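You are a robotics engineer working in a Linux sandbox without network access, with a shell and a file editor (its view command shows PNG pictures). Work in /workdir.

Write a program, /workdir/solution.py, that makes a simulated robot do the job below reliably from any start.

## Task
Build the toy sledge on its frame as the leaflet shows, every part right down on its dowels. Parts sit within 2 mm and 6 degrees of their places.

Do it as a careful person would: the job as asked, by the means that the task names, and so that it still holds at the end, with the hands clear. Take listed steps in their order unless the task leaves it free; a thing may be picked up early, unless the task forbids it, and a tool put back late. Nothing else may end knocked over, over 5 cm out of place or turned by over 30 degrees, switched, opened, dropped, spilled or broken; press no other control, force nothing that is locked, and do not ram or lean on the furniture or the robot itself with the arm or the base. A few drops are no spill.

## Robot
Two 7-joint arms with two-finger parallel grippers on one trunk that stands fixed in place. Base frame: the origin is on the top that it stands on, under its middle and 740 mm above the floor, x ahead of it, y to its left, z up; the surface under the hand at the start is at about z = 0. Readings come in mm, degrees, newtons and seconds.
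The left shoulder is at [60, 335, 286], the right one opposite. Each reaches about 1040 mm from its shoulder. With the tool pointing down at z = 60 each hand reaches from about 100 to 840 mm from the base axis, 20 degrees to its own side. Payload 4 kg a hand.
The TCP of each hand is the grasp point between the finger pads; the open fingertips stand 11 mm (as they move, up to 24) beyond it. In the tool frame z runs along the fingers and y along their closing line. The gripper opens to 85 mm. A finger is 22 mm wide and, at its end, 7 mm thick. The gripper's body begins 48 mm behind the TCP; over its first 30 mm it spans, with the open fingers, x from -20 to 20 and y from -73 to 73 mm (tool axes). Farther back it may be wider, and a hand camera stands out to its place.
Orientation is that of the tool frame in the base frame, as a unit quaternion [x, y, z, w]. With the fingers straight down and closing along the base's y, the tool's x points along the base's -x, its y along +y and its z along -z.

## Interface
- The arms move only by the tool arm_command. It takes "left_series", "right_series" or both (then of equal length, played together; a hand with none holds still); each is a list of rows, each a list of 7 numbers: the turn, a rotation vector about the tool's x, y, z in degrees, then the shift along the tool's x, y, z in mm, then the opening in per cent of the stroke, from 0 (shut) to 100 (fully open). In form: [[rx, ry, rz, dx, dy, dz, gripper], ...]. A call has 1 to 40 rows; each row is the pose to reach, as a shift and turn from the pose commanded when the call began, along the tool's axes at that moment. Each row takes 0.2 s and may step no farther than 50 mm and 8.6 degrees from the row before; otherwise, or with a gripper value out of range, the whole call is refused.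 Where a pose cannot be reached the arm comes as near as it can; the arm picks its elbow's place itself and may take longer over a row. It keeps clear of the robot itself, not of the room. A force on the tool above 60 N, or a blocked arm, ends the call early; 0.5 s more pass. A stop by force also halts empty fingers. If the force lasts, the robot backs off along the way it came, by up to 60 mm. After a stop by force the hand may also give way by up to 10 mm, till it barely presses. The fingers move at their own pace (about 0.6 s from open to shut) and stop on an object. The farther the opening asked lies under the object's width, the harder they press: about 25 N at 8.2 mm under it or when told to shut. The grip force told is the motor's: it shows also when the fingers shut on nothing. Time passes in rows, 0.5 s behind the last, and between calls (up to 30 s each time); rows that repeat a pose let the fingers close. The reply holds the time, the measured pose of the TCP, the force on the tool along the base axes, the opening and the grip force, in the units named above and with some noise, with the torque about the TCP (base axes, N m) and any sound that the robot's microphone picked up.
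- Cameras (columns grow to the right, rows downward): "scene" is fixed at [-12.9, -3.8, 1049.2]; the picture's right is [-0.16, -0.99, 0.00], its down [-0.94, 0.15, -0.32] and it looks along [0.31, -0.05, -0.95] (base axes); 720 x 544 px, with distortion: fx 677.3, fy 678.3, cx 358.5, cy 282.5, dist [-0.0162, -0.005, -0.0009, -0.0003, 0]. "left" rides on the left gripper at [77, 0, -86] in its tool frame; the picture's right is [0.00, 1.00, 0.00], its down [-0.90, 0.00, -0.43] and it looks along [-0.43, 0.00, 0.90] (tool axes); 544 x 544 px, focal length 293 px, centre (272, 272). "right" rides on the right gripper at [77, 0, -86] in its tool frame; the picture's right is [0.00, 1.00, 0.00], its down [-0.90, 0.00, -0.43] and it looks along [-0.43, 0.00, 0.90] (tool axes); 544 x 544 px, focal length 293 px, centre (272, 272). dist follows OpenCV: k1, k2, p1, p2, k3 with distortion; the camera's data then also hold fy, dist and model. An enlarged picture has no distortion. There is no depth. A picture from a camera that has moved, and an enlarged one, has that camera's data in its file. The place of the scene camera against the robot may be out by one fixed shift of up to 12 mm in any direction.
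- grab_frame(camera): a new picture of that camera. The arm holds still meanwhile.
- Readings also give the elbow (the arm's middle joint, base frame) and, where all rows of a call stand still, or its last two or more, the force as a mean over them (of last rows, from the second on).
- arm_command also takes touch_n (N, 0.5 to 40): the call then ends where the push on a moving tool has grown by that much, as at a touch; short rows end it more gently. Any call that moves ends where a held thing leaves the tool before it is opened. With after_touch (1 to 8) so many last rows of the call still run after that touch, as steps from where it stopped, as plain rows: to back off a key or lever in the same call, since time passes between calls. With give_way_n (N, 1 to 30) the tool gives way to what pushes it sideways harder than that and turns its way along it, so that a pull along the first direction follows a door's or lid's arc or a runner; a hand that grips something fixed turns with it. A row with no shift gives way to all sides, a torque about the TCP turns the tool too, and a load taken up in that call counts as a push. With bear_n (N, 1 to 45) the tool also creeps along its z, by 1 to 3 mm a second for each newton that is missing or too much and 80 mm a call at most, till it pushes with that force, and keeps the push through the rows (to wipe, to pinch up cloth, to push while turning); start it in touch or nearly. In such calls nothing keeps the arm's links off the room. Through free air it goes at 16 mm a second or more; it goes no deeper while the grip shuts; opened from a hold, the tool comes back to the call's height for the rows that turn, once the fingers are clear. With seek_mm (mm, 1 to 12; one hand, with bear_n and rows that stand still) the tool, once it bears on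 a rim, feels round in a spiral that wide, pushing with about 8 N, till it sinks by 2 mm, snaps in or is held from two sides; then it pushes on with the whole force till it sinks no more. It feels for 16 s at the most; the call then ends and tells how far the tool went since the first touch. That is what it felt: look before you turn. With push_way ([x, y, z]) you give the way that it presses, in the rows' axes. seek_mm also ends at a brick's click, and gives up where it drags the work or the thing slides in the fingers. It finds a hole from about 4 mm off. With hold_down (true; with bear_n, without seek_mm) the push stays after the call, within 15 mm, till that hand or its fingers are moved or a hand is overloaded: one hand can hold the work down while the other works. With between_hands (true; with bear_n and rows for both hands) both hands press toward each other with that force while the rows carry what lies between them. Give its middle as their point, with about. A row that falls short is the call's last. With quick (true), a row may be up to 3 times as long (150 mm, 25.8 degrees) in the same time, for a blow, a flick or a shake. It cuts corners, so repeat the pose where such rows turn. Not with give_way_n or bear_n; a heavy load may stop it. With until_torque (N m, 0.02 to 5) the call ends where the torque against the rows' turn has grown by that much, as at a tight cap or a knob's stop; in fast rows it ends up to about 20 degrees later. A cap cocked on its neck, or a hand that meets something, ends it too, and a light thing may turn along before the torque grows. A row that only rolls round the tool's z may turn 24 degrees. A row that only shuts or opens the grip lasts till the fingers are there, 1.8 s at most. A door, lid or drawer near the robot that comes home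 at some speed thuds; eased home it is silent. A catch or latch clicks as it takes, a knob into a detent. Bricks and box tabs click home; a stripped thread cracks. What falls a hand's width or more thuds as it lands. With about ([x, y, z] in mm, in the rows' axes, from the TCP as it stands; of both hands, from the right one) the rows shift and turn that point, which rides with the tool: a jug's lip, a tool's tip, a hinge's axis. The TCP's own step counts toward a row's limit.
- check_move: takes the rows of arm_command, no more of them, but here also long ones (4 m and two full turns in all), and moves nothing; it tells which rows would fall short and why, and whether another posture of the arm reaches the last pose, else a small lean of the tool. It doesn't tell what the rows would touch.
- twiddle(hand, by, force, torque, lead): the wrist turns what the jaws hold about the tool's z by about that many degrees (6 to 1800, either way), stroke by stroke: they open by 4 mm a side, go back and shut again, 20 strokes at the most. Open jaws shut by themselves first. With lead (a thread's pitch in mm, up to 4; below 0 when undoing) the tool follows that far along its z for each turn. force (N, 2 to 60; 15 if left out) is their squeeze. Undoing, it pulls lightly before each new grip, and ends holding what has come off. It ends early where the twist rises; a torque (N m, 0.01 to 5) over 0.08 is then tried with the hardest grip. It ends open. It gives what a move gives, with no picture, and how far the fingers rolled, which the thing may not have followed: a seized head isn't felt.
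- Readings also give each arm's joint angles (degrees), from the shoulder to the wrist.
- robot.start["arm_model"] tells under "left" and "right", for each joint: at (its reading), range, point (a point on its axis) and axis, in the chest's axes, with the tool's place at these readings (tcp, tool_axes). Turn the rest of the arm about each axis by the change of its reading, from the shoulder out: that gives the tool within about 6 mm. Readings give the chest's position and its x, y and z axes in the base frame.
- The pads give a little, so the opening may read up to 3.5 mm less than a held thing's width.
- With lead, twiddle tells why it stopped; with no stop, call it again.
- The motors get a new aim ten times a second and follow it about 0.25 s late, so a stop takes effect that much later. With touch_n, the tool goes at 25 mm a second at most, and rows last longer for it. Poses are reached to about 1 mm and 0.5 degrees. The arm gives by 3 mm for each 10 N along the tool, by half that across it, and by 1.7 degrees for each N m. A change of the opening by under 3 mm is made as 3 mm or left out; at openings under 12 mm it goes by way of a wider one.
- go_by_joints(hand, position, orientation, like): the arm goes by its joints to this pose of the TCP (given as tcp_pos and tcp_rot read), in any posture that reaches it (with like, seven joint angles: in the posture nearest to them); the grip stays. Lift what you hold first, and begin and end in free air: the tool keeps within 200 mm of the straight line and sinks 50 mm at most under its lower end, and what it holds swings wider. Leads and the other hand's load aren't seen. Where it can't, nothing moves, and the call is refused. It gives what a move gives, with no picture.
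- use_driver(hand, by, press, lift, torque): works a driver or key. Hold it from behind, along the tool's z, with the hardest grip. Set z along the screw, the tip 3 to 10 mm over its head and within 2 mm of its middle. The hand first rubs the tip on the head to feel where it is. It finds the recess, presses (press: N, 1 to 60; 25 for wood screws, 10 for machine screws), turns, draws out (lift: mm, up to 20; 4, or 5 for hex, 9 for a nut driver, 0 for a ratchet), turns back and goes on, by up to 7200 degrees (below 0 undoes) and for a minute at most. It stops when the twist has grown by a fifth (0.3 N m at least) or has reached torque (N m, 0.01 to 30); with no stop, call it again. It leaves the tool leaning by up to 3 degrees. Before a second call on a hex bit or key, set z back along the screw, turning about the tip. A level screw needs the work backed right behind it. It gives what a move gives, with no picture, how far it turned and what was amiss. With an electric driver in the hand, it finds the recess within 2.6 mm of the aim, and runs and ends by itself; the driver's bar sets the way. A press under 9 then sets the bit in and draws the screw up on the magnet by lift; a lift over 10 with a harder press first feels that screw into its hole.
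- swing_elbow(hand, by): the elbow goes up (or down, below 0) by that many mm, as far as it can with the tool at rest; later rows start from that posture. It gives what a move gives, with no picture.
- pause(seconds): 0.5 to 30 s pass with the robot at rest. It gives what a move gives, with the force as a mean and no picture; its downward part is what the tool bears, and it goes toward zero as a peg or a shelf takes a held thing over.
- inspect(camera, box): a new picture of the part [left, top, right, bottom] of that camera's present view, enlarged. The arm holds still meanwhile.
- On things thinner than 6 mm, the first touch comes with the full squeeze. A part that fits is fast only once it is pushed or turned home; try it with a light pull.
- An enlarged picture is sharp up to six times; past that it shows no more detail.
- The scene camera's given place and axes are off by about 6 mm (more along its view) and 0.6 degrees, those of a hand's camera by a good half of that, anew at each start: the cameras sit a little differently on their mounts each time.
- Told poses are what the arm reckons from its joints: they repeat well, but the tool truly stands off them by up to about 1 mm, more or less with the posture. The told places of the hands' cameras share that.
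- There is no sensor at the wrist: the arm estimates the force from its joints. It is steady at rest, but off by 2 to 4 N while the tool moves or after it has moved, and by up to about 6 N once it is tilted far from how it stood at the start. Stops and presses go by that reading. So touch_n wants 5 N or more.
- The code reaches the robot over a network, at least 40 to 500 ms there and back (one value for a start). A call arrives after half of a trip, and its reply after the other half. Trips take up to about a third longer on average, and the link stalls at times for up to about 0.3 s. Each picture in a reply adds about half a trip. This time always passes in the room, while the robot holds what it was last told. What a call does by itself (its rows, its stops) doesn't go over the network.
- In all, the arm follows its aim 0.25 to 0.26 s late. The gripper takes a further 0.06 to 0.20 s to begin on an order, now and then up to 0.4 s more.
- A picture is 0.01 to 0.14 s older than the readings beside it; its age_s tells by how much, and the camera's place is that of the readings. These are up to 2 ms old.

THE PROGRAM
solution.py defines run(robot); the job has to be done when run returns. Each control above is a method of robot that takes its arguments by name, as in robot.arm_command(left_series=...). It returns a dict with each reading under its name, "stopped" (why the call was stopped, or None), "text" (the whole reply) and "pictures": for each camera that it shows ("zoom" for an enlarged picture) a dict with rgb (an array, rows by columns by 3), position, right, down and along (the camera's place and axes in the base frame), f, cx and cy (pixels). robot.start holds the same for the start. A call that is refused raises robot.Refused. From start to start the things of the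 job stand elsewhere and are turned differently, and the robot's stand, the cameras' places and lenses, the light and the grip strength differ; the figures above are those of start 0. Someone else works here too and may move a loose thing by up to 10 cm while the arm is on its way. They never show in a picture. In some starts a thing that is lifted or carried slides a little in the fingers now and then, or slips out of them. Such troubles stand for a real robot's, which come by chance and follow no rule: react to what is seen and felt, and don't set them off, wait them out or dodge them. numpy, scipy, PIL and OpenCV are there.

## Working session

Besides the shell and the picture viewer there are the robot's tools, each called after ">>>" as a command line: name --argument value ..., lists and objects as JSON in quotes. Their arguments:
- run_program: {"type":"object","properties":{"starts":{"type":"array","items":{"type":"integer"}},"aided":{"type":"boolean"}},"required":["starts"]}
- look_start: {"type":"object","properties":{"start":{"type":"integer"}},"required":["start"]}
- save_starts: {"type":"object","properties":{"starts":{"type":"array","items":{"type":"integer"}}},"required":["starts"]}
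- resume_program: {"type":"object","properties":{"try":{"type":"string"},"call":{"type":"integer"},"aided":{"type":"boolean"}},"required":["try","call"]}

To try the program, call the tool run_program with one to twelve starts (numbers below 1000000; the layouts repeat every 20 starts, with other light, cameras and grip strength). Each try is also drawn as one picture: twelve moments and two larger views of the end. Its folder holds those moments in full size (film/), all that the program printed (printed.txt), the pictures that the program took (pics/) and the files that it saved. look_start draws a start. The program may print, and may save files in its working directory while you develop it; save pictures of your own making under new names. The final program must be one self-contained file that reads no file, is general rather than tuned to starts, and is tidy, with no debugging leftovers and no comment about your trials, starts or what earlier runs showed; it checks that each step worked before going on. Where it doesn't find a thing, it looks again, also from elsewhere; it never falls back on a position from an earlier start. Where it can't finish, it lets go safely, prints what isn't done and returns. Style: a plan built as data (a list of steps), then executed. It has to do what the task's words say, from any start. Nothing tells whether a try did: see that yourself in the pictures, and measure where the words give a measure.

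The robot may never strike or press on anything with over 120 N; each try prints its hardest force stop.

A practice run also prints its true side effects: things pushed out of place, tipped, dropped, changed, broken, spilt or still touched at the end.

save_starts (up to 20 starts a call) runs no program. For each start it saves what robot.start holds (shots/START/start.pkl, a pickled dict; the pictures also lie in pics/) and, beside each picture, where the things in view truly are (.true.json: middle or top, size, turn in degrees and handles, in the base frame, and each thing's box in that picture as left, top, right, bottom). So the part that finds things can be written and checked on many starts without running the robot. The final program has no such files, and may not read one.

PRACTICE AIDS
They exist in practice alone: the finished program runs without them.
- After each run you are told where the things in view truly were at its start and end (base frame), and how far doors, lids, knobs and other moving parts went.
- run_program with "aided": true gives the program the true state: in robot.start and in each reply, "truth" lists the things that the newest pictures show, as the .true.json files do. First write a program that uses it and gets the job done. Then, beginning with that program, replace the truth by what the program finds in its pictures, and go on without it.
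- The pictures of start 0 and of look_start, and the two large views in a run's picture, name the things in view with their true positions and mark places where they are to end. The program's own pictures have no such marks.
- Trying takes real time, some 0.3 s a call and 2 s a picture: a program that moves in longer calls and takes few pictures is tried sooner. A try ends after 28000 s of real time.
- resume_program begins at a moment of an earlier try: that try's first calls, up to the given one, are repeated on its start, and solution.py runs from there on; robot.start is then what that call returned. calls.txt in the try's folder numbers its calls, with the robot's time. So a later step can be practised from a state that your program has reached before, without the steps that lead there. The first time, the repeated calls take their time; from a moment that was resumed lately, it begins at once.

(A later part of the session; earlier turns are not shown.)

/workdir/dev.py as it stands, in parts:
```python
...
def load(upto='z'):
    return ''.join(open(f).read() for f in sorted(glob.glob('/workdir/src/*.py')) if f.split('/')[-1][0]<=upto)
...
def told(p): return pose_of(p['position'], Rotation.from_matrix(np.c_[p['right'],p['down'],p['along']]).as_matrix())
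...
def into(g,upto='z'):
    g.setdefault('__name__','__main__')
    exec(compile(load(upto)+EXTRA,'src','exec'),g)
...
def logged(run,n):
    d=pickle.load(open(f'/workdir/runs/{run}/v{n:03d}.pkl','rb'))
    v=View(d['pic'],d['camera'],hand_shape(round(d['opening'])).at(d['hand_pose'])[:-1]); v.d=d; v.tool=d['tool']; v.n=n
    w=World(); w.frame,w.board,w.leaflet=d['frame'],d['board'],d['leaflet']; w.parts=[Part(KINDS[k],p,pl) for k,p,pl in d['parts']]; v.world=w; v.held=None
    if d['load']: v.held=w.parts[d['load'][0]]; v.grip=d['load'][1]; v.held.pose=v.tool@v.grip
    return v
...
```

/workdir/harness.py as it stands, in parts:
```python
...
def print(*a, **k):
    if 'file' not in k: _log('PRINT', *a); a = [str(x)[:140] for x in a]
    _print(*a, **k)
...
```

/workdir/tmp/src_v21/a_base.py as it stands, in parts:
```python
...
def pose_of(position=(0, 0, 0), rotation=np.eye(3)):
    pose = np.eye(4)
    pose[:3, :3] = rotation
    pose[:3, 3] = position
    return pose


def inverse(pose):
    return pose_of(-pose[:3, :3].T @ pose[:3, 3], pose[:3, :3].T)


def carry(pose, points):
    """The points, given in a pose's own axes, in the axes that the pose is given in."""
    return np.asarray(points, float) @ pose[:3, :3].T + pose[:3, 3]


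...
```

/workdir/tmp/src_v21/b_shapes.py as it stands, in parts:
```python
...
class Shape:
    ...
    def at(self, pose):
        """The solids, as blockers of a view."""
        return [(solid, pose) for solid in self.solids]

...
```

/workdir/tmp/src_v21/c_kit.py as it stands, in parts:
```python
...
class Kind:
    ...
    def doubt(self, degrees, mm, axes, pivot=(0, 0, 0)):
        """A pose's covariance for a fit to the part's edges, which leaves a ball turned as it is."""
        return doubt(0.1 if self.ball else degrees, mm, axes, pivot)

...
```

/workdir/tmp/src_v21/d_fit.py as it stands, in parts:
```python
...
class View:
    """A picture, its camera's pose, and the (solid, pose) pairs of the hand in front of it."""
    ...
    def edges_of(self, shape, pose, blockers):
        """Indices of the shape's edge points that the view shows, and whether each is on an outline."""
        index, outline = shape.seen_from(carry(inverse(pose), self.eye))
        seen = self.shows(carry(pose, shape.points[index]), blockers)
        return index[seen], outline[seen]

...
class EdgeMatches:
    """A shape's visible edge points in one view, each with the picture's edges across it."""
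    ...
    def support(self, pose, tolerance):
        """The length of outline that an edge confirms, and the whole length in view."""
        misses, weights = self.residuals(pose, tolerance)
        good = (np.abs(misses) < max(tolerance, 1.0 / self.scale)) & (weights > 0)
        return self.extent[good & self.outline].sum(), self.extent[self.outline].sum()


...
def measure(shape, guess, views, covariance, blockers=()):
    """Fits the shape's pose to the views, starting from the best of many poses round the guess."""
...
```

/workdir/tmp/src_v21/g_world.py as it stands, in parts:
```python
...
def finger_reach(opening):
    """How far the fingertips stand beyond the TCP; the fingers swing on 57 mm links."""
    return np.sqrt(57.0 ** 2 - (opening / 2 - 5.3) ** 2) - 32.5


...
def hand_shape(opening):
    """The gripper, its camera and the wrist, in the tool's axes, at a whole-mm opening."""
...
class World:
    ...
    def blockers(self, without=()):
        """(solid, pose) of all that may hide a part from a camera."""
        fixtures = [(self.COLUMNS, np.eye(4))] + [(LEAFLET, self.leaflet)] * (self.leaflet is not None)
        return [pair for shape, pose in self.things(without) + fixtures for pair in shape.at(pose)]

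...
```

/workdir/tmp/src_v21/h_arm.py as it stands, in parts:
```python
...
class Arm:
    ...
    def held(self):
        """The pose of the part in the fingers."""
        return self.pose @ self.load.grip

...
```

```bash
cd /workdir && cat src/d_fit.py
```

```text
# ----------------------------------------------------------------------------------------------
# Pictures, and fitting a shape to the edges in them
# ----------------------------------------------------------------------------------------------

class View:
    """A picture, its camera's pose, and the (solid, pose) pairs of the hand in front of it."""

    def __init__(self, picture, camera, hand=()):
        self.rgb = np.asarray(picture["rgb"])
        self.focal, self.middle = picture["f"], np.array([picture["cx"], picture["cy"]]) - 0.5
        self.camera, self.hand = camera, list(hand)
        self.size = np.array(self.rgb.shape[1::-1])
        self._gradients = {}

    @property
    def eye(self):
        return self.camera[:3, 3]

    def project(self, points):
        """Pixels and depths of the points."""
        local = (points - self.eye) @ self.camera[:3, :3]
        depth = np.maximum(local[..., 2], 1e-3)
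        return local[..., :2] / depth[..., None] * self.focal + self.middle, depth

    def inside(self, pixels, margin=3):
        return ((pixels >= margin) & (pixels <= self.size - 1 - margin)).all(axis=-1)

    def on_level(self, pixels, height):
        """Where the pixels' rays meet a level plane."""
        pixels = np.asarray(pixels, float)
        rays = np.concatenate([(pixels - self.middle) / self.focal, np.ones_like(pixels[..., :1])], axis=-1)
        rays = rays @ self.camera[:3, :3].T
        return self.eye + rays * (height - self.eye[2]) / np.minimum(rays[..., 2:], -1e-3)

    def shows(self, points, blockers=()):
        """Which points are in the picture and hidden by neither the hand nor the blockers."""
        seen = self.inside(self.project(points)[0])
        if seen.any():
            blockers = self.hand + list(blockers)
            rays = unit(points[seen] - self.eye)
            middle = unit(rays.mean(axis=0))
            centres = np.array([pose[:3, :3] @ solid.centre + pose[:3, 3] for solid, pose in blockers]).reshape(-1, 3) - self.eye
            sizes = np.arcsin(np.minimum(1, [solid.radius for solid, _ in blockers] / np.linalg.norm(centres, axis=1)))
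            apart, spread = (np.arccos(np.minimum(1, directions @ middle)) for directions in (unit(centres), rays))
            for solid, pose in itertools.compress(blockers, apart < sizes + spread.max()):
                back = inverse(pose)
                seen[seen] = ~solid.hides(carry(back, self.eye), carry(back, points[seen]))
        return seen

    def edges_of(self, shape, pose, blockers):
        """Indices of the shape's edge points that the view shows, and whether each is on an outline."""
        index, outline = shape.seen_from(carry(inverse(pose), self.eye))
        seen = self.shows(carry(pose, shape.points[index]), blockers)
        return index[seen], outline[seen]

    def painted(self, layers):
        """A mask of the pixels that show none of the marked ones among the (solid, pose, mark), each
        of which covers those before it."""
        mask = np.ones(self.rgb.shape[:2], np.float32)
        for solid, pose, mark in layers:
            pixels, depth = self.project(carry(pose, solid.points))
            if depth.max() > 20:
                cv2.fillConvexPoly(mask, cv2.convexHull(np.int32(pixels.clip(-2e4, 2e4).round())), float(not mark))
        return cv2.erode(mask, np.ones((3, 3)))

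    def free_of(self, blockers):
        """A mask of the pixels that show neither the hand nor the blockers."""
        return self.painted((solid, pose, True) for solid, pose in self.hand + list(blockers))

    def values(self, image, points):
        """The image's values where it shows the points, and zero for those outside it."""
        pixels = self.project(points)[0]
        columns, rows = np.clip(pixels.round(), 0, self.size - 1).astype(int).T
        return image[rows, columns] * self.inside(pixels, 8)

    def gradients(self, blur):
        """Per colour, the brightness gradients along columns and rows, and their noise level."""
        if blur not in self._gradients:
            smooth = cv2.GaussianBlur(self.rgb.astype(np.float32), (0, 0), blur)
            pair = [cv2.Scharr(smooth, cv2.CV_32F, *order) / 32 for order in ((1, 0), (0, 1))]
            noise = np.percentile(np.linalg.norm(pair[0][::3, ::3], axis=2), 45)
            self._gradients[blur] = pair[0], pair[1], max(float(noise), 0.15)
        return self._gradients[blur]

    def blurred(self, image, mm):
        return cv2.GaussianBlur(image, (0, 0), max(0.7, mm * self.ground_scale))

    def ground_scale(self):
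        """Pixels a mm on the table in the middle of the picture."""
        return self.focal / np.clip(self.project(self.on_level(self.size / 2, 0))[1], 100, 600)

    def shades(self):
        return np.log(self.blurred(self.rgb.astype(np.float32), 0.7) + 6)

    def structure(self):
        """Each pixel's squared gradient, and that times the cosine and sine of twice its direction."""
        gx, gy = (cv2.Scharr(self.shades, cv2.CV_32F, *order, scale=self.ground_scale / 32) for order in ((1, 0), (0, 1)))
        return np.dstack([value.mean(axis=2) for value in (gx ** 2 + gy ** 2, gx ** 2 - gy ** 2, 2 * gx * gy)])

    def slants(self):
        """The directions of the edges, faded where these are faint."""
        return self.blurred(self.structure[..., 1:] / (self.structure[..., :1] + FAINT ** 2), SLANT_BLUR)

    def colours(self):
        """How surely each pixel has each of the kit's colours. Turned wood differs from the
        table's by edges that run more than one way."""
        red, green, blue = cv2.split(self.shades)
        warm, yellow = red - green, green - blue
        pooled = self.blurred(self.structure, 4.0)
        crossing = np.sqrt(np.abs(pooled[..., 0] - np.linalg.norm(pooled[..., 1:], axis=2)) / 2)
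        wood = ramp(warm, 0.0, 0.09) * ramp(yellow, 0.12, 0.2) * ramp(yellow, 0.85, 0.72)
        return {"red": ramp(warm - yellow, 0.15, 0.45), "green": ramp(np.minimum(yellow, 0.4) - 2 * warm, 0.35, 0.6),
                "white": ramp(blue - np.median(blue[:len(blue) // 2]), 0.2, 0.45), "gold": ramp(yellow, 0.55, 0.8),
                "pale wood": ramp(red - self.blurred(red, 20), 0.05, 0.2) * ramp(warm, -0.02, 0.03),
                "turned wood": wood * ramp(crossing, 0.011, 0.024)}


FAINT = 0.03
SLANT_BLUR = 1.0


def ramp(values, low, high):
    return np.clip((values - low) / (high - low), 0, 1).astype(np.float32)


def sample(image, pixels):
    """The image's values at a two-dimensional array of pixels."""
    return cv2.remap(image, pixels.astype(np.float32), None, cv2.INTER_LINEAR, borderMode=cv2.BORDER_CONSTANT)


class EdgeMatches:
    """A shape's visible edge points in one view, each with the picture's edges across it."""

    def __init__(self, shape, pose, view, edges, reach):
        index, self.outline = edges
        self.view, self.local, self.count = view, shape.points[index], len(index)
        points = carry(pose, self.local)
        self.pixels, depth = view.project(points)
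        self.scale = view.focal / np.median(depth)
        along = (view.project(points + 0.1 * shape.tangents[index] @ pose[:3, :3].T)[0] - self.pixels) / 0.1
        self.extent = np.linalg.norm(along, axis=1) / self.scale * shape.lengths[index]
        self.weights = self.extent * np.where(shape.on_hole[index], 2.0, 1.0)
        along = unit(along)
        self.across = np.c_[-along[:, 1], along[:, 0]]
        outside = view.project(points + 0.1 * (shape.normals + shape.other_normals)[index] @ pose[:3, :3].T)[0]
        self.outward = np.sign(((outside - self.pixels) * self.across).sum(axis=1)) * (self.outline & ~shape.on_hole[index])

        span = int(np.ceil(reach * self.scale)) + 2
        steps = np.arange(-span, span + 1.0)
        by_column, by_row, noise = view.gradients(1.5 if self.scale > 6 else 1.0)
        line = self.pixels[:, None] + steps[:, None] * self.across[:, None]
        sides = [line + side * max(1.0, 0.3 * self.scale) * along[:, None] for side in (-1, 0, 1)]
        gx, gy = (sum(sample(image, side) for side in sides) / 3 for image in (by_column, by_row))
        strength = np.linalg.norm(gx * self.across[:, :1, None] + gy * self.across[:, 1:, None], axis=2)
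        skew = np.linalg.norm(gx * along[:, :1, None] + gy * along[:, 1:, None], axis=2)
        before, here, after = strength[:, :-2], strength[:, 1:-1], strength[:, 2:]
        peak = (here >= before) & (here > after) & (here > 2.5 * noise) & (here > 1.4 * skew[:, 1:-1])
        self.offsets = steps[1:-1] + 0.5 * (before - after) / np.minimum(before - 2 * here + after, -1e-6) * peak
        self.merits = peak * here / (here + 10 * noise)

    def residuals(self, pose, spread):
        """For each point, the distance in mm to its likeliest edge, and a weight."""
        moved = ((self.view.project(carry(pose, self.local))[0] - self.pixels) * self.across).sum(axis=1)
        misses = (self.offsets - moved[:, None]) / self.scale
        spread = max(spread, 0.6 / self.scale)
        likely = self.merits * np.exp(-0.5 * (misses / spread) ** 2)
        best = np.arange(self.count), likely.argmax(axis=1)
        return misses[best], likely[best] * self.weights

    def jacobian(self, pose, pivot):
        """How the points move across their edges, in mm, as the shape is nudged about a pivot."""
        points = carry(pose, self.local)
        axes = self.view.camera[:3, :3]
        local = (points - self.view.eye) @ axes
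        slope = (self.across * local[:, :2]).sum(axis=1) / local[:, 2]
        by_shift = np.c_[self.across, -slope] * (self.view.focal / self.scale / local[:, 2:]) @ axes.T
        return np.c_[np.cross(points - pivot, by_shift), by_shift]

    def agreement(self, pose, steps, blur):
        """For each step that nudges the pose, how much of the edges would then lie on the picture's."""
        profile = ndimage.gaussian_filter1d(self.merits, max(0.7, blur * self.scale), axis=1, mode="constant")
        profile = np.minimum(1, profile * 2.5 * max(0.7, blur * self.scale))
        profile[:, [0, -1]] = 0
        rows = np.arange(0, self.count, 1 + self.count // 400)
        moved = np.float32(steps) @ np.float32(self.jacobian(pose, pose[:3, 3])[rows].T * self.scale)
        columns = np.clip(moved + (profile.shape[1] // 2 + 0.5), 0, profile.shape[1] - 1).astype(int)
        return profile[rows, columns] @ self.weights[rows] * self.count / len(rows)

    def support(self, pose, tolerance):
        """The length of outline that an edge confirms, and the whole length in view."""
        misses, weights = self.residuals(pose, tolerance)
        good = (np.abs(misses) < max(tolerance, 1.0 / self.scale)) & (weights > 0)
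        return self.extent[good & self.outline].sum(), self.extent[self.outline].sum()


@dataclass
class Fit:
    pose: np.ndarray
    quality: float = 0.0  # share of the visible outline that lies on edges
    seen: float = 0.0  # length of the visible outline
    merit: float = 0.0  # the evidence for the pose, less the cost of its distance from the guess

    @property
    def worth(self):
        return self.merit * self.quality


EDGE_SCATTER = 0.35  # mm, of the edge found along one mm of outline
SWELL = 0.15  # mm by which a whole outline may look wider or narrower than it is
TRIAL_STEPS = np.random.default_rng(0).normal(size=(4000, 6)).clip(-2.5, 2.5)


def doubt(degrees, mm, axes=np.eye(3), pivot=(0, 0, 0)):
    """The covariance of a pose that may be off by so many degrees about the axes, turning about
    a pivot (given from the pose's origin), and by so many mm along them."""
    spread = np.zeros((6, 6))
    spread[:3, :3] = axes * np.radians(degrees)
    spread[3:, :3] = np.cross(pivot, spread[:3, :3].T).T
    spread[3:, 3:] = axes * mm
    return spread @ spread.T


def visible_edges(shape, pose, views, blockers):
    """(view, edges) for the views that show something of the shape."""
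    pairs = [(view, view.edges_of(shape, pose, blockers)) for view in views]
    return [(view, edges) for view, edges in pairs if len(edges[0])]


def refine(shape, guess, visible, trust, pose, spreads):
    """Draws the pose onto the nearest edges, as far as the trust in the guess lets it."""
    if not visible:
        return Fit(pose)
    for spread in spreads:
        matches = [EdgeMatches(shape, pose, view, edges, 3 * spread) for view, edges in visible]
        for _ in range(4):
            normal, right = block_diag(trust, SWELL ** -2), np.r_[trust @ step_between(pose, guess), 0]
            for match in matches:
                misses, weights = match.residuals(pose, spread)
                rows = np.c_[match.jacobian(pose, pose[:3, 3]), match.outward]
                weighted = rows.T * weights / max(EDGE_SCATTER, spread) ** 2
                normal += weighted @ rows
                right += weighted @ misses
            pose = nudged(pose, np.linalg.solve(normal, right)[:6])
    good, seen = np.sum([match.support(pose, 0.35) for match in matches], axis=0)
    off = step_between(guess, pose)
    evidence = sum(match.residuals(pose, 0.35)[1].sum() for match in matches)
    return Fit(pose, good / max(seen, 1e-6), seen, evidence - 0.5 * off @ trust @ off)


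def measure(shape, guess, views, covariance, blockers=()):
    """Fits the shape's pose to the views, starting from the best of many poses round the guess."""
    steps = TRIAL_STEPS @ np.linalg.cholesky(covariance).T
    motions = np.cross(steps[:, None, :3], carry(guess, shape.samples(16)) - guess[:3, 3]) + steps[:, None, 3:]
    reach = np.percentile(np.linalg.norm(motions, axis=2), 97)
    visible = visible_edges(shape, guess, views, blockers)
    scores = np.zeros(len(steps))
    for view, edges in visible:
        scores += EdgeMatches(shape, guess, view, edges, reach + 1).agreement(guess, steps, 0.3 + reach / 25)
    starts = [guess]
    for _ in range(4):
        best = scores.argmax()
        starts.append(nudged(guess, steps[best]))
        scores[np.linalg.norm(motions - motions[best], axis=2).mean(axis=1) < 0.8 + reach / 10] = -1
    trust = np.linalg.inv(covariance)
    best = max((refine(shape, guess, visible, trust, start, (1.0, 0.5)) for start in starts), key=lambda fit: fit.merit)
    return refine(shape, guess, visible_edges(shape, best.pose, views, blockers), trust, best.pose, (0.5, 0.25))


def calibration(cameras, sightings):
    """From the told poses of a hand's camera and the frame's poses as seen with them, the true
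    camera in the told one's axes, the frame's pose, and the worst disagreement in mm."""
    def misses(unknowns):
        correction, frame = nudged(np.eye(4), unknowns[:6]), nudged(sightings[0], unknowns[6:])
        return np.array([step_between(frame, camera @ correction @ inverse(camera) @ seen)
                         for camera, seen in zip(cameras, sightings)]), correction, frame

    def weighted(unknowns):
        steps, _, frame = misses(unknowns)
        return np.r_[(steps / np.repeat([0.003, 0.3], 3)).ravel(), unknowns[:6] / np.repeat([0.01, 4], 3),
                     frame[:2, 2] / 0.004, (frame[2, 3] - BEAM_TOP) / 0.8]

    steps, correction, frame = misses(least_squares(weighted, np.zeros(12), x_scale="jac", loss="soft_l1", f_scale=2).x)
    return correction, frame, np.linalg.norm(steps[:, 3:], axis=1).max()
```

```bash
cd /workdir && cat harness.py; cat drops2.py; cat lg.sh; ls runs | tail -30; grep -h "regauge\|measure" runs/019_start45/dev.txt | head -30
```

```text
# ---- dev harness ----
import pickle, time, traceback, os
np.set_printoptions(precision=2, suppress=True, linewidth=250)
_LOG = open('dev.txt', 'w'); _S = dict(t=0.0, n=0, calls=0, truth=None)
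def _log(*a):
    print('%6.1f c%-3d' % (_S['t'], _S['calls']), *a, file=_LOG, flush=True)
def _d(step): return np.r_[np.degrees(step[:3]), step[3:]].round(2)
_T0 = time.time(); CAP = 4500
class _Cap(BaseException): pass
class _Robot:
    def __init__(s, r): s.r = r; s.start = r.start; s.Refused = r.Refused
    def __getattr__(s, name):
        def call(**kw):
            if time.time() - _T0 > CAP: raise _Cap()
            rep = getattr(s.r, name)(**kw); _S['calls'] += 1; _S['t'] = rep.get('t', _S['t'])
            if 'truth' in rep and rep['truth']: _S['truth'] = rep['truth']
            if name in ('arm_command', 'go_by_joints'):
                h = kw.get('hand') or ('left' if 'left_series' in kw else 'right')
                opts = {k: v for k, v in kw.items() if not k.endswith('series') and k not in ('position', 'orientation', 'like', 'hand', 'push_way')}
                _log('   ', name[:3], h[0], len(kw.get(h + '_series', ())), opts or '', np.array(rep[h + '_tcp_pos']), 'F', np.array(rep[h + '_ft_force']), 'M', np.array(rep[h + '_moment']), 'w', rep[h + '_gripper_width'], rep[h + '_grasp_force'], (rep['stopped'] or '')[:90],
                     ' '.join(l for l in rep['text'].split('\n') if l.strip() and not l.startswith(('left_', 'right_', 'chest', 't:', 'left joints', 'right joints', 'stopped in')))[:260])
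            return rep
        return call
_look = Arm.look
def look(self, *a, **k):
    v = _look(self, *a, **k); v.n = _S['n'] = _S['n'] + 1
    v.meta = dict(arm=self.name, tool=self.pose, opening=self.opening, truth=_S['truth'], call=_S['calls'], frame=self.world.frame, board=self.world.board, leaflet=self.world.leaflet,
                  parts=[(p.kind.name, p.pose, p.place) for p in self.world.parts], load=self.load and (self.world.parts.index(self.load.part), self.load.grip), mount=self.mount, correction=self.correction, offset=self.offset)
    pickle.dump(dict(pic=dict(rgb=v.rgb, f=v.focal, cx=v.middle[0] + .5, cy=v.middle[1] + .5), camera=v.camera, hand_pose=v.hand[0][1], **v.meta), open('v%03d.pkl' % v.n, 'wb'))
    _log('  look', v.n, self.name[0], 'f=%.0f' % v.focal)
    return v
Arm.look = look
_measure = measure
def measure(shape, guess, views, covariance, blockers=()):
    f = _measure(shape, guess, views, covariance, blockers)
    _log('  measure r%.0f' % shape.radius, [getattr(v, 'n', 0) for v in views], 'q=%.2f seen=%.0f merit=%.0f' % (f.quality, f.seen, f.merit), _d(step_between(guess, f.pose)))
    return f
_likeliest = likeliest
def likeliest(kind, spots, views, blockers):
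    sc, p = _likeliest(kind, spots, views, blockers)
    _log('  likeliest', kind.name, [getattr(v, 'n', 0) for v in views], '%.2f' % sc, None if p is None else (carry(p, kind.shape.centre).round(1), round(angle_between(p[:3, 2], Z))))
    return sc, p
_choose = choose_way
def choose_way(*a, **k):
    c = _choose(*a, **k)
    if c:
        p, w = c.part, c; ds = lambda T: '%d/%d' % (heading(-T[:3, 0]), angle_between(T[:3, 2], -Z) * np.sign(T[2, 0]))
        _log(' way', p.kind.name, p.middle.round(1), w.arm.name, 'final' if w.final else 'relay', 'cost %.1f' % w.cost, ds(w.grasp), '>', ds(w.goal @ inverse(w.grip)), 'open', w.opening, w.release, 'grip', w.grip[:3, 3])
    return c
def _wrap(cls, name, show=False):
    f = getattr(cls, name)
    def g(self, *a, **k):
        _log(name.upper(), *[getattr(x, 'part', x).kind.name for x in a if hasattr(getattr(x, 'part', x), 'kind')][:1])
        try: r = f(self, *a, **k)
        except Setback as e: _log(name, 'SETBACK', e); raise
        except Exception: _log(traceback.format_exc(limit=-4)); raise
        if show: _log(name, '->', r)
        return r
    setattr(cls, name, g)
for _n in ('approach', 'take', 'set_down', 'line_up', 'release', 'recover', 'check'): _wrap(Builder, _n)
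_wrap(Builder, 'lower', True); _wrap(Builder, 'press_again')
_cmd = Arm.command
def _command(self, poses, opening=None, **o):
    r = _cmd(self, poses, opening, **o); _log('      miss', _d(step_between(list(poses)[-1], self.pose))); return r
Arm.command = _command
_sight = Builder.sight
def _sight2(self, way, f):
    s = _sight(self, way, f); _log(' sight: tool - seat', _d(step_between(s, way.arm.pose))); return s
Builder.sight = _sight2
for _n in ('calibrate', 'map_table', 'confirm', 'note_tumbled'): _wrap(Lookout, _n)
_cal = Arm.calibrate
def _calibrate(self, c, o): _log(' calibrated', self.name, _d(step_between(np.eye(4), c)), o); _cal(self, c, o)
Arm.calibrate = _calibrate
_cs = colour_share
def colour_share(*a):
    r = _cs(*a); _log('  colour share %.2f' % r); return r
_pin = Lookout.pinpoint
def _pinpoint(self, part, views):
    r = _pin(self, part, views); _log(' pinpoint', r, part.kind.name, part.middle.round(1), 'tilt %.0f' % angle_between(part.pose[:3, 2], Z)); return r
Lookout.pinpoint = _pinpoint
_cross = Arm.cross
def _state(arm):
    return {k: getattr(arm, k) for k in ('joints', 'aim', 'pose', 'opening', 'parked', 'mount', 'name')}
def _cross2(self, target, onward, opening, around, shapes):
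    st = dict(arm=_state(self), other=_state(self.other), target=target, onward=onward, opening=opening, frame=self.world.frame, board=self.world.board, leaflet=self.world.leaflet, clutter=self.world.clutter,
              parts=[(p.kind.name, p.pose, p.place) for p in self.world.parts], load=self.load and (self.world.parts.index(self.load.part), self.load.grip), start={k: v for k, v in self.robot.start.items() if k not in ('truth', 'text')})
    t = time.process_time()
    try: return _cross(self, target, onward, opening, around, shapes)
    except Setback as e:
        _log(' cross failed', self.name, e, repr(e.__cause__)[:300], 'cpu %.0f' % (time.process_time() - t)); pickle.dump(st, open('cross%03d.pkl' % _S['calls'], 'wb')); raise
Arm.cross = _cross2
_run = run
_print = print
def print(*a, **k):
    if 'file' not in k: _log('PRINT', *a); a = [str(x)[:140] for x in a]
    _print(*a, **k)
def run(robot):
    t0 = time.time()
    try: _run(_Robot(robot))
    except _Cap: print('real time cap')
    except Exception: traceback.print_exc(limit=-3); _log(traceback.format_exc())
    print('sim %.0f s, real %.0f s, %d pictures' % (_S['t'], time.time() - t0, _S['n']))

# ---- dev: let go of parts on purpose on the move, to practise finding them again ----
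_rng = None; _dropped = set(); _now = [None]
_build_in = Builder.build_in
def _mark(self, way, fitting):
    global _rng
    if _rng is None: _rng = np.random.default_rng(int(abs(self.world.frame[0, 3] + self.arms['left'].robot.start['left_tcp_pos'][0]) * 100) + 7)
    _now[0] = None
    if fitting not in _dropped:
        _dropped.add(fitting)
        if _rng.random() < DROP_P[fitting.kind.name]: _now[0] = way
    return _build_in(self, way, fitting)
Builder.build_in = _mark
_glide = Arm.glide
def _drop_glide(self, poses, opening=None):
    way = _now[0]
    if way is not None and way.arm is self and self.load and len(poses) >= 7:
        _now[0] = None; k = int(_rng.integers(max(3, len(poses) // 3), len(poses) + 1))
        aim = self.aim; rows = []
        for i, pose in enumerate(poses[:k][:40]):
            local = inverse(aim) @ pose; spin = Rotation.from_matrix(local[:3, :3]).as_rotvec(degrees=True)
            if rows and (np.linalg.norm(spin) > 175 or np.linalg.norm(spin - rows[-1][:3]) > 8.55): break
            rows.append([*spin.tolist(), *local[:3, 3].tolist(), 0.0])
        for row in rows[-2:]: row[6] = (way.hold.width + 6) / STROKE * 100
        self.read(self.robot.arm_command(**{self.name + '_series': rows})); self.take_aim_from_pose(); self.parked = False
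        self.asked = way.hold.width + 6
        if self.pose[2, 3] < 200: self.move(self.raised(30))
        self.grip(0)
        raise Setback('DROP %s row %d of %d' % (way.part.kind.name, len(rows), len(poses)))
    return _glide(self, poses, opening)
Arm.glide = _drop_glide
DROP_P = {'white slat': 0.15, 'red slat': 0.15, 'post': 0.3, 'side rail': 0.6, 'back rest': 1.0, 'knob': 0.9}
#!/bin/sh
# lg.sh run from to
awk '/ arm [lr] | go_ [lr] /{if(p)print p; p=$0; next} / miss /{sub(/^.* miss/," miss"); p=p $0; next} {if(p)print p; p=""; print} END{if(p)print p}' runs/$1/dev.txt | sed 's/  */ /g; s/\[ /[/g; s/stopped in row \([0-9]*\) ([a-z]* hand): /STOP\1 /g; s/the force on the tool changed by as much.*\( miss\)/touch\1/; s/array//; s/{.touch_n.: \([0-9]*\).0}/T\1/; s/ M \[[^]]*\]//; s/ seen=[0-9]*//; s/ arm / /' | awk -v a=$2 -v b=$3 '$1>=a && $1<=b' | cut -c1-${4:-170}
016_start33
016_start35
016_start38
016_start39
017_start41
017_start43
017_start44
017_start47
017_start49
017_start50
018_start47
018_start50
019_start40
019_start42
019_start45
019_start46
019_start48
019_start53
020_start21
020_start24
020_start25
020_start28
020_start34
020_start36
021_start51
021_start52
021_start54
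021_start55
021_start56
021_start57
   0.0 c0     measure r83 [0] q=0.28 seen=644 merit=135 [-0.24 -0.41 -0.03  2.56  2.31 -6.09]
   0.0 c0     measure r83 [0] q=0.40 seen=549 merit=152 [ 3.79 -1.43  1.95 -0.52  9.54  0.91]
   0.0 c0     measure r83 [0] q=0.90 seen=389 merit=279 [-1.69 -0.75  0.34 -1.19 -2.17 -0.85]
   0.0 c0     measure r83 [0] q=0.50 seen=744 merit=283 [-2.02 -0.76  0.33 -1.81 -2.03 -4.23]
   0.0 c0     measure r83 [0] q=0.35 seen=626 merit=218 [ 3.77  1.14 -0.19 -0.44 -1.93  6.42]
   0.0 c0     measure r83 [0] q=0.64 seen=637 merit=473 [-0.16 -0.71 -0.29  2.58 -1.    2.11]
   0.0 c0     measure r83 [0] q=0.61 seen=313 merit=154 [ -0.93   1.94   0.26  -4.38  -0.13 -22.28]
   0.0 c0     measure r83 [0] q=0.36 seen=634 merit=181 [-0.5   2.61  0.31 -3.23 12.11 -9.38]
   9.5 c3     measure r83 [0] q=0.90 seen=389 merit=279 [-1.69 -0.75  0.34 -1.19 -2.17 -0.85]
   9.5 c3     measure r83 [0] q=0.50 seen=744 merit=283 [-2.02 -0.76  0.33 -1.81 -2.03 -4.23]
   9.5 c3     measure r83 [1] q=0.31 seen=647 merit=159 [-1.53  2.96 -0.79 -1.97  2.94  8.22]
   9.5 c3     measure r83 [1] q=0.38 seen=514 merit=132 [ 5.26 -1.84  2.97 -8.78 -7.92 16.23]
   9.5 c3     measure r83 [0] q=0.61 seen=313 merit=154 [ -0.93   1.94   0.26  -4.38  -0.13 -22.28]
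   9.5 c3     measure r83 [0] q=0.36 seen=634 merit=181 [-0.5   2.61  0.31 -3.23 12.11 -9.38]
   9.5 c3     measure r83 [1] q=0.41 seen=619 merit=187 [  0.67  -0.42  -0.36   7.46   1.22 -13.65]
   9.5 c3     measure r83 [1] q=0.45 seen=692 merit=246 [  0.85  -0.18   0.32   8.08  14.79 -23.17]
  16.7 c5     measure r83 [1] q=0.31 seen=647 merit=159 [-1.53  2.96 -0.79 -1.97  2.94  8.22]
  16.7 c5     measure r83 [1] q=0.38 seen=514 merit=132 [ 5.26 -1.84  2.97 -8.78 -7.92 16.23]
  16.7 c5     measure r83 [2] q=0.82 seen=620 merit=483 [ 0.65 -0.82  0.12 -5.11 -0.28  4.08]
  16.7 c5     measure r83 [2] q=0.47 seen=619 merit=306 [ 0.69 -0.42 -0.16 -5.47 -0.29  5.98]
  16.7 c5     measure r128 [1] q=0.43 seen=1231 merit=324 [ 0.02  0.35 -0.25  1.83  1.12  1.55]
  16.7 c5     measure r433 [1] q=0.25 seen=1395 merit=183 [ -0.74  -1.49  -1.32 -10.02   1.28   0.99]
  16.7 c5     measure r128 [2] q=0.38 seen=1236 merit=357 [ 1.54 -0.67 -0.24  1.   -0.07  0.67]
  16.7 c5     measure r433 [2] q=0.36 seen=1481 merit=307 [-0.15 -3.18 -0.81 -7.16 23.86 -6.42]
  16.7 c5     measure r128 [1] q=0.62 seen=1221 merit=540 [ 0.07  0.52 -0.34  1.23 -0.23  3.61]
  16.7 c5     measure r433 [1] q=0.96 seen=1918 merit=1304 [ 0.12  0.07 -0.19  0.91  0.59  1.2 ]
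  16.7 c5     measure r128 [2] q=0.60 seen=1237 merit=567 [ 0.49  0.45  0.08  0.29 -0.12  4.77]
  16.7 c5     measure r433 [2] q=0.96 seen=1893 merit=1332 [ 0.1   0.06 -0.22  1.22  0.72  1.03]
  48.8 c11    measure r83 [3] q=0.93 seen=625 merit=594 [-0.34 -0.31  0.09  4.18  0.5  -3.99]
  53.5 c13    measure r83 [4] q=0.94 seen=599 merit=517 [ 0.41  0.02  0.22  3.15 -1.22 -3.64]
```

```bash
cd /workdir && cat dev.py; cat t27.py | head -40; ls runs/019_start45/v*.pkl | wc -l; ls -d runs/*/v001.pkl | wc -l
```

```text
import glob, pickle, sys, os
os.environ["OPENBLAS_NUM_THREADS"]=os.environ["OMP_NUM_THREADS"]="1"
import cv2; cv2.setNumThreads(1)
import numpy as np
np.set_printoptions(precision=2,suppress=True,linewidth=200)
def load(upto='z'):
    return ''.join(open(f).read() for f in sorted(glob.glob('/workdir/src/*.py')) if f.split('/')[-1][0]<=upto)
EXTRA='''
def told(p): return pose_of(p['position'], Rotation.from_matrix(np.c_[p['right'],p['down'],p['along']]).as_matrix())
def draw(view, items, blockers=(), up=1):
    im=np.ascontiguousarray(view.rgb[:,:,::-1]).copy()
    if up!=1: im=cv2.resize(im,None,fx=up,fy=up,interpolation=cv2.INTER_CUBIC)
    for shape,pose in items:
        e=view.edges_of(shape,pose,blockers)
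        if not len(e[0]): continue
        m=EdgeMatches(shape,pose,view,e,1.0)
        r,w=m.residuals(pose,0.35)
        for p,rr,ww,o in zip(m.pixels,r,w,m.outline):
            ok=ww>0 and abs(rr)<max(0.35,1/m.scale)
            c=(0,255,0) if ok else ((255,0,255) if o else (255,160,0))
            cv2.circle(im,tuple(np.round(((p+0.5)*up-0.5)*16).astype(int)),12,c,-1,cv2.LINE_AA,4)
    return im
def sheet(ims,path,cols=3,size=None):
    ims=[cv2.resize(i,(size,size)) if size else i for i in ims]
    ims=ims+[ims[0]*0]*(-len(ims)%cols)
    cv2.imwrite(path,np.vstack([np.hstack(ims[i:i+cols]) for i in range(0,len(ims),cols)]))
'''
def into(g,upto='z'):
    g.setdefault('__name__','__main__')
    exec(compile(load(upto)+EXTRA,'src','exec'),g)
EXTRA+='''
import pickle,time
def survey_log(s,run='007'):
    d=pickle.load(open(f'/workdir/runs/{run}_start{s}/log.pkl','rb')); return d['log'],d['truth']
def log_view(e,corr=np.eye(4)):
    v=View(e['pic'],e['told']@corr,hand_shape(round(e['opening'])).at(e['tool'])[:-1]); v.told,v.tool=e['told'],e['tool']; v.tag=e['tag']; v.arm=e['hand']; return v
'''
EXTRA+='''
KINDS={k.name:k for k in (WHITE_SLAT,RED_SLAT,RAIL,BACK_REST,POST,KNOB)}
def logged(run,n):
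    d=pickle.load(open(f'/workdir/runs/{run}/v{n:03d}.pkl','rb'))
    v=View(d['pic'],d['camera'],hand_shape(round(d['opening'])).at(d['hand_pose'])[:-1]); v.d=d; v.tool=d['tool']; v.n=n
    w=World(); w.frame,w.board,w.leaflet=d['frame'],d['board'],d['leaflet']; w.parts=[Part(KINDS[k],p,pl) for k,p,pl in d['parts']]; v.world=w; v.held=None
    if d['load']: v.held=w.parts[d['load'][0]]; v.grip=d['load'][1]; v.held.pose=v.tool@v.grip
    return v
def dstep(a,b):
    s=step_between(a,b); return np.r_[np.degrees(s[:3]),s[3:]].round(2)
def overlay(v,up=2):
    w=v.world; held=[v.held] if v.held else []
    a=draw(v,[(w.sledge(held),w.frame)],RUNNERS.at(w.frame)+[x for h in held for x in h.kind.shape.at(h.pose)],up)
    if v.held:
        v2=View(dict(rgb=a[:,:,::-1],f=v.focal*up,cx=(v.middle[0]+.5)*up,cy=(v.middle[1]+.5)*up),v.camera,v.hand)
        m=EdgeMatches(v.held.kind.shape,v.held.pose,v2,v2.edges_of(v.held.kind.shape,v.held.pose,[]),1.0)
        for p in m.pixels: cv2.circle(a,tuple(np.round(p*16).astype(int)),14,(0,255,255),-1,cv2.LINE_AA,4)
    return a
'''
import dev,sys; dev.into(globals())
# t27 RUN nparts n.. : overlay the loose parts known at view nparts on views n..
run=sys.argv[1]; w=logged(run,int(sys.argv[2])).world; ims=[]
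for p in w.loose: print(p.kind.name,p.middle,p.pose[:3,0],p.pose[:3,2])
for n in map(int,sys.argv[3:]):
    v=logged(run,n); ims.append(draw(v,[(p.kind.shape,p.pose) for p in w.loose],[b for b in w.blockers(w.loose)]))
sheet(ims,'tmp/v.png',min(3,len(ims)),size=544)
105
58
```

```bash
cd /workdir && cat > t40.py <<'E'
import dev,sys,glob,json; dev.into(globals())
from PIL import Image
# in-hand views of bars: how the plain fit looks when the belief is right, and when it is off lengthwise
def plain(kind,held,tool,opening,view,blockers):
    pivot = carry(tool, (0, 0, finger_reach(opening) - 4)) - held[:3, 3]
    firm, slid = (measure(kind.shape, held, [view], kind.doubt(degrees, mm, tool[:3, :3], pivot), blockers)
                      for degrees, mm in (((0.6, 1.5, 0.6), (1.0, 0.5, 0.6)), ((1.5, 8, 1.5), (4, 0.7, 3))))
    return slid if slid.merit > 1.15 * firm.merit else firm
def cross_support(kind,pose,view,blockers):
    index,outline=view.edges_of(kind.shape,pose,blockers)
    keep=(np.abs(kind.shape.tangents[index,0])<0.8)|kind.shape.on_hole[index]
    if not keep.any(): return 0,0
    g,s=EdgeMatches(kind.shape,pose,view,(index[keep],outline[keep]),1.0).support(pose,0.5)
    return g/max(s,1e-6),s
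def real57(name):
    d=json.load(open(f'runs/021_start57/pics/{name}_zoom.json')); d['rgb']=np.array(Image.open(f'runs/021_start57/pics/{name}_zoom.png').convert('RGB'))
    ref=logged('019_start45',30); cam=told(d); tool=cam@inverse(ref.d['mount'])
    return View(d,cam,hand_shape(19).at(tool)[:-1]),tool
if __name__=='__main__':
  for run in sys.argv[1:]:
    last=None
    for f in sorted(glob.glob(f'runs/{run}/v*.pkl')):
        n=int(f[-7:-4]); d=pickle.load(open(f,'rb'))
        key=d['load'] and d['load'][0]
        first=d['load'] and key!=last; last=key if d['load'] else None
        if not first: continue
        v=logged(run,n); p=v.held
        if p.kind.round: continue
        bl=v.world.blockers([p]); out=[]
        t=time.time()
        for dx in (0,12,-12,25,-25,60,-60):
            fit=plain(p.kind,p.pose@pose_of(dx*X),v.tool,d['opening'],v,bl)
            out.append('%+d: q%.2f m%d c%.2f/%d e%.0f'%(dx,fit.quality,fit.merit,*cross_support(p.kind,fit.pose,v,bl),(inverse(p.pose)@fit.pose)[0,3]))
        print(run[-2:],n,p.kind.name[:5],' | '.join(out),'%.1fs'%(time.time()-t),flush=True)
E
(python3 t40.py 019_start40 019_start42 019_start45 > tmp/a.txt &); python3 t40.py 019_start46 019_start48 019_start53 > tmp/b.txt; sleep 5; cat tmp/a.txt tmp/b.txt
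```

```text
40 17 white +0: q0.95 m282 c1.00/58 e0 | +12: q0.72 m159 c0.01/57 e12 | -12: q0.77 m221 c0.32/58 e-2 | +25: q0.73 m135 c0.16/51 e25 | -25: q0.73 m179 c0.17/70 e-26 | +60: q0.63 m89 c0.21/48 e61 | -60: q0.71 m139 c0.04/38 e-60 3.3s
40 28 red s +0: q0.92 m249 c0.99/61 e-0 | +12: q0.77 m178 c0.07/40 e12 | -12: q0.75 m149 c0.00/44 e-12 | +25: q0.71 m175 c0.15/65 e26 | -25: q0.74 m128 c0.10/43 e-26 | +60: q0.72 m128 c0.05/41 e59 | -60: q0.67 m85 c0.06/45 e-60 2.5s
40 39 red s +0: q0.92 m220 c0.99/59 e-0 | +12: q0.93 m214 c0.99/59 e-0 | -12: q0.70 m138 c0.18/38 e-11 | +25: q0.66 m95 c0.18/48 e23 | -25: q0.67 m142 c0.10/52 e-26 | +60: q0.68 m78 c0.31/49 e60 | -60: q0.62 m111 c0.02/37 e-60 2.7s
40 69 side  +0: q0.89 m201 c0.96/55 e-0 | +12: q0.68 m121 c0.14/51 e12 | -12: q0.71 m142 c0.20/64 e-12 | +25: q0.68 m104 c0.15/41 e25 | -25: q0.76 m124 c0.00/33 e-25 | +60: q0.59 m71 c0.18/44 e60 | -60: q0.76 m85 c0.11/34 e-60 2.8s
40 75 side  +0: q0.90 m218 c1.00/55 e0 | +12: q0.71 m128 c0.13/49 e13 | -12: q0.91 m212 c1.00/55 e0 | +25: q0.67 m106 c0.10/41 e25 | -25: q0.68 m122 c0.02/33 e-25 | +60: q0.58 m67 c0.11/44 e60 | -60: q0.62 m86 c0.00/34 e-60 2.6s
40 81 back  +0: q0.93 m212 c0.99/103 e-0 | +12: q0.61 m122 c0.51/102 e13 | -12: q0.66 m133 c0.42/99 e-10 | +25: q0.50 m85 c0.42/100 e25 | -25: q0.48 m96 c0.31/83 e-24 | +60: q0.38 m45 c0.25/85 e60 | -60: q0.37 m47 c0.46/43 e-60 2.9s
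42 17 white +0: q0.91 m278 c1.00/59 e-0 | +12: q0.70 m154 c0.00/57 e12 | -12: q0.91 m276 c1.00/59 e-0 | +25: q0.73 m132 c0.14/44 e26 | -25: q0.68 m188 c0.15/71 e-26 | +60: q0.65 m98 c0.39/47 e60 | -60: q0.80 m157 c0.25/38 e-61 2.8s
42 23 red s +0: q0.85 m247 c1.00/59 e0 | +12: q0.64 m149 c0.00/57 e12 | -12: q0.85 m242 c1.00/59 e0 | +25: q0.63 m123 c0.11/50 e25 | -25: q0.66 m166 c0.15/70 e-26 | +60: q0.52 m82 c0.10/47 e59 | -60: q0.71 m129 c0.04/38 e-60 2.7s
42 29 red s +0: q0.96 m279 c1.00/70 e-0 | +12: q0.96 m275 c1.00/70 e-0 | -12: q0.72 m177 c0.00/68 e-12 | +25: q0.66 m139 c0.10/59 e26 | -25: q0.72 m172 c0.20/70 e-26 | +60: q0.62 m84 c0.17/48 e59 | -60: q0.71 m133 c0.16/37 e-61 2.9s
42 67 side  +0: q0.92 m223 c0.98/63 e-0 | +12: q0.65 m122 c0.15/53 e11 | -12: q0.68 m131 c0.20/63 e-13 | +25: q0.67 m114 c0.25/54 e16 | -25: q0.66 m113 c0.00/33 e-25 | +60: q0.65 m60 c0.10/39 e60 | -60: q0.65 m82 c0.10/34 e-59 2.7s
42 73 side  +0: q0.90 m200 c0.93/63 e0 | +12: q0.64 m110 c0.13/57 e11 | -12: q0.68 m128 c0.22/63 e-13 | +25: q0.65 m106 c0.26/54 e17 | -25: q0.68 m111 c0.09/33 e-26 | +60: q0.62 m45 c0.08/39 e60 | -60: q0.63 m81 c0.05/34 e-60 2.7s
42 79 back  +0: q0.83 m256 c0.95/97 e0 | +12: q0.84 m252 c0.95/96 e0 | -12: q0.55 m158 c0.33/92 e-12 | +25: q0.52 m142 c0.26/82 e25 | -25: q0.46 m113 c0.38/75 e-25 | +60: q0.54 m89 c0.31/70 e59 | -60: q0.35 m56 c0.38/53 e-60 3.1s
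45 27 white +0: q0.95 m277 c1.00/58 e0 | +12: q0.76 m186 c0.03/40 e12 | -12: q0.74 m179 c0.08/58 e-6 | +25: q0.72 m186 c0.18/70 e26 | -25: q0.73 m130 c0.09/45 e-26 | +60: q0.71 m148 c0.17/38 e61 | -60: q0.63 m82 c0.24/47 e-59 2.5s
45 33 red s +0: q0.94 m238 c0.99/58 e0 | +12: q0.71 m160 c0.00/67 e12 | -12: q0.72 m134 c0.01/57 e-12 | +25: q0.74 m159 c0.18/69 e26 | -25: q0.73 m110 c0.05/45 e-26 | +60: q0.73 m125 c0.04/38 e60 | -60: q0.58 m67 c0.06/47 e-60 2.5s
45 39 red s +0: q0.88 m262 c0.97/61 e0 | +12: q0.71 m190 c0.02/40 e12 | -12: q0.71 m163 c0.00/47 e-12 | +25: q0.68 m184 c0.13/65 e26 | -25: q0.70 m144 c0.05/43 e-26 | +60: q0.67 m140 c0.18/41 e60 | -60: q0.59 m88 c0.11/44 e-59 2.5s
45 69 side  +0: q0.89 m196 c0.98/62 e-0 | +12: q0.65 m107 c0.11/54 e11 | -12: q0.69 m122 c0.16/64 e-11 | +25: q0.62 m84 c0.11/47 e25 | -25: q0.71 m104 c0.00/33 e-25 | +60: q0.53 m43 c0.09/39 e60 | -60: q0.67 m73 c0.07/34 e-61 2.6s
45 75 side  +0: q0.89 m205 c0.99/62 e0 | +12: q0.88 m198 c0.99/62 e0 | -12: q0.62 m106 c0.18/54 e-13 | +25: q0.69 m111 c0.00/33 e25 | -25: q0.62 m97 c0.21/53 e-17 | +60: q0.68 m79 c0.02/34 e60 | -60: q0.53 m41 c0.17/44 e-60 2.8s
45 81 back  +0: q0.90 m209 c0.97/101 e0 | +12: q0.63 m135 c0.38/98 e10 | -12: q0.55 m121 c0.48/98 e-10 | +25: q0.46 m97 c0.21/80 e24 | -25: q0.45 m79 c0.45/98 e-24 | +60: q0.36 m50 c0.28/45 e60 | -60: q0.39 m45 c0.20/83 e-59 2.8s
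46 17 white +0: q0.96 m319 c1.00/67 e-1 | +12: q0.66 m162 c0.08/69 e12 | -12: q0.81 m225 c0.55/78 e-5 | +25: q0.64 m148 c0.24/59 e25 | -25: q0.69 m181 c0.13/80 e-26 | +60: q0.56 m81 c0.23/48 e61 | -60: q0.74 m147 c0.19/35 e-61 2.9s
46 23 red s +0: q0.93 m288 c0.99/89 e-0 | +12: q0.70 m184 c0.07/58 e5 | -12: q0.79 m234 c0.51/89 e-2 | +25: q0.69 m141 c0.13/57 e26 | -25: q0.71 m172 c0.15/70 e-26 | +60: q0.60 m85 c0.17/47 e58 | -60: q0.69 m137 c0.02/38 e-60 2.6s
46 29 red s +0: q0.96 m268 c0.99/87 e-0 | +12: q0.79 m197 c0.45/88 e2 | -12: q0.72 m144 c0.01/57 e-12 | +25: q0.74 m162 c0.21/69 e26 | -25: q0.70 m130 c0.10/58 e-26 | +60: q0.71 m122 c0.04/38 e59 | -60: q0.64 m76 c0.13/48 e-59 2.8s
46 64 side  +0: q0.93 m162 c0.97/63 e0 | +12: q0.83 m124 c0.73/55 e0 | -12: q0.67 m94 c0.15/63 e-12 | +25: q0.66 m65 c0.09/46 e25 | -25: q0.68 m80 c0.02/33 e-25 | +60: q0.55 m37 c0.16/44 e60 | -60: q0.64 m58 c0.02/34 e-60 2.8s
46 70 side  +0: q0.88 m165 c0.96/63 e0 | +12: q0.69 m104 c0.16/63 e12 | -12: q0.65 m90 c0.12/53 e-12 | +25: q0.73 m95 c0.00/33 e25 | -25: q0.65 m86 c0.23/54 e-17 | +60: q0.65 m67 c0.12/34 e60 | -60: q0.50 m38 c0.05/39 e-60 2.8s
46 76 back  +0: q0.93 m230 c0.98/102 e0 | +12: q0.60 m145 c0.43/95 e12 | -12: q0.58 m134 c0.57/100 e-10 | +25: q0.44 m102 c0.26/79 e22 | -25: q0.48 m90 c0.35/100 e-25 | +60: q0.35 m54 c0.39/45 e60 | -60: q0.36 m49 c0.18/89 e-59 2.4s
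48 21 white +0: q0.92 m317 c1.00/58 e0 | +12: q0.67 m184 c0.00/57 e12 | -12: q0.71 m219 c0.00/54 e-12 | +25: q0.70 m157 c0.19/45 e26 | -25: q0.72 m216 c0.15/69 e-26 | +60: q0.64 m98 c0.27/48 e59 | -60: q0.74 m162 c0.15/38 e-60 2.6s
48 32 red s +0: q0.89 m299 c0.99/58 e-0 | +12: q0.70 m211 c0.00/67 e12 | -12: q0.67 m179 c0.04/57 e-12 | +25: q0.69 m202 c0.18/69 e26 | -25: q0.68 m150 c0.07/45 e-26 | +60: q0.71 m150 c0.13/38 e60 | -60: q0.58 m94 c0.13/48 e-59 2.8s
48 38 red s +0: q0.91 m292 c1.00/71 e-1 | +12: q0.77 m177 c0.91/59 e-1 | -12: q0.64 m170 c0.06/69 e-12 | +25: q0.55 m125 c0.14/61 e25 | -25: q0.63 m162 c0.16/73 e-26 | +60: q0.43 m63 c0.19/49 e59 | -60: q0.64 m133 c0.07/34 e-60 3.0s
48 68 side  +0: q0.92 m174 c1.00/63 e-0 | +12: q0.65 m94 c0.19/53 e12 | -12: q0.66 m99 c0.20/64 e-12 | +25: q0.66 m87 c0.27/53 e17 | -25: q0.67 m83 c0.04/33 e-25 | +60: q0.53 m48 c0.21/40 e60 | -60: q0.66 m63 c0.02/34 e-60 2.7s
48 74 side  +0: q0.91 m176 c0.99/63 e-1 | +12: q0.68 m102 c0.16/63 e11 | -12: q0.77 m126 c0.81/52 e-1 | +25: q0.66 m85 c0.00/33 e25 | -25: q0.66 m82 c0.30/53 e-17 | +60: q0.62 m69 c0.02/34 e60 | -60: q0.49 m33 c0.09/44 e-59 2.9s
48 80 back  +0: q0.92 m250 c0.98/102 e1 | +12: q0.64 m155 c0.42/99 e11 | -12: q0.58 m144 c0.54/99 e-12 | +25: q0.45 m103 c0.16/83 e24 | -25: q0.55 m98 c0.53/98 e-24 | +60: q0.39 m71 c0.39/47 e60 | -60: q0.40 m54 c0.27/84 e-59 2.7s
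53 17 white +0: q0.96 m322 c1.00/69 e-0 | +12: q0.65 m154 c0.28/70 e10 | -12: q0.68 m201 c0.09/70 e-10 | +25: q0.61 m151 c0.12/60 e25 | -25: q0.68 m181 c0.16/75 e-26 | +60: q0.61 m81 c0.22/48 e59 | -60: q0.71 m148 c0.11/35 e-60 2.7s
53 23 red s +0: q0.95 m284 c1.00/59 e0 | +12: q0.71 m164 c0.00/57 e12 | -12: q0.72 m195 c0.03/68 e-12 | +25: q0.73 m139 c0.17/44 e27 | -25: q0.71 m187 c0.17/70 e-26 | +60: q0.63 m89 c0.16/47 e60 | -60: q0.71 m144 c0.04/38 e-60 2.5s
53 28 red s +0: q0.93 m295 c1.00/58 e-0 | +12: q0.93 m291 c1.00/58 e-0 | -12: q0.70 m176 c0.01/57 e-11 | +25: q0.70 m193 c0.18/69 e26 | -25: q0.71 m148 c0.14/47 e-26 | +60: q0.71 m153 c0.19/38 e59 | -60: q0.64 m99 c0.31/48 e-60 2.8s
53 58 side  +0: q0.94 m222 c1.00/63 e0 | +12: q0.70 m136 c0.16/63 e11 | -12: q0.69 m121 c0.22/53 e-12 | +25: q0.69 m117 c0.00/33 e25 | -25: q0.66 m110 c0.27/50 e-17 | +60: q0.70 m91 c0.16/34 e60 | -60: q0.63 m53 c0.23/39 e-61 2.8s
53 64 side  +0: q0.92 m216 c1.00/63 e-0 | +12: q0.67 m128 c0.16/63 e11 | -12: q0.66 m115 c0.14/53 e-12 | +25: q0.70 m113 c0.00/33 e25 | -25: q0.65 m107 c0.27/50 e-17 | +60: q0.67 m88 c0.17/34 e60 | -60: q0.58 m50 c0.41/39 e-60 2.8s
53 70 back  +0: q0.92 m248 c0.98/102 e-0 | +12: q0.65 m152 c0.57/100 e13 | -12: q0.67 m163 c0.48/102 e-13 | +25: q0.60 m122 c0.50/98 e24 | -25: q0.57 m117 c0.30/80 e-22 | +60: q0.62 m70 c0.54/81 e60 | -60: q0.41 m65 c0.41/47 e-59 2.8s
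```

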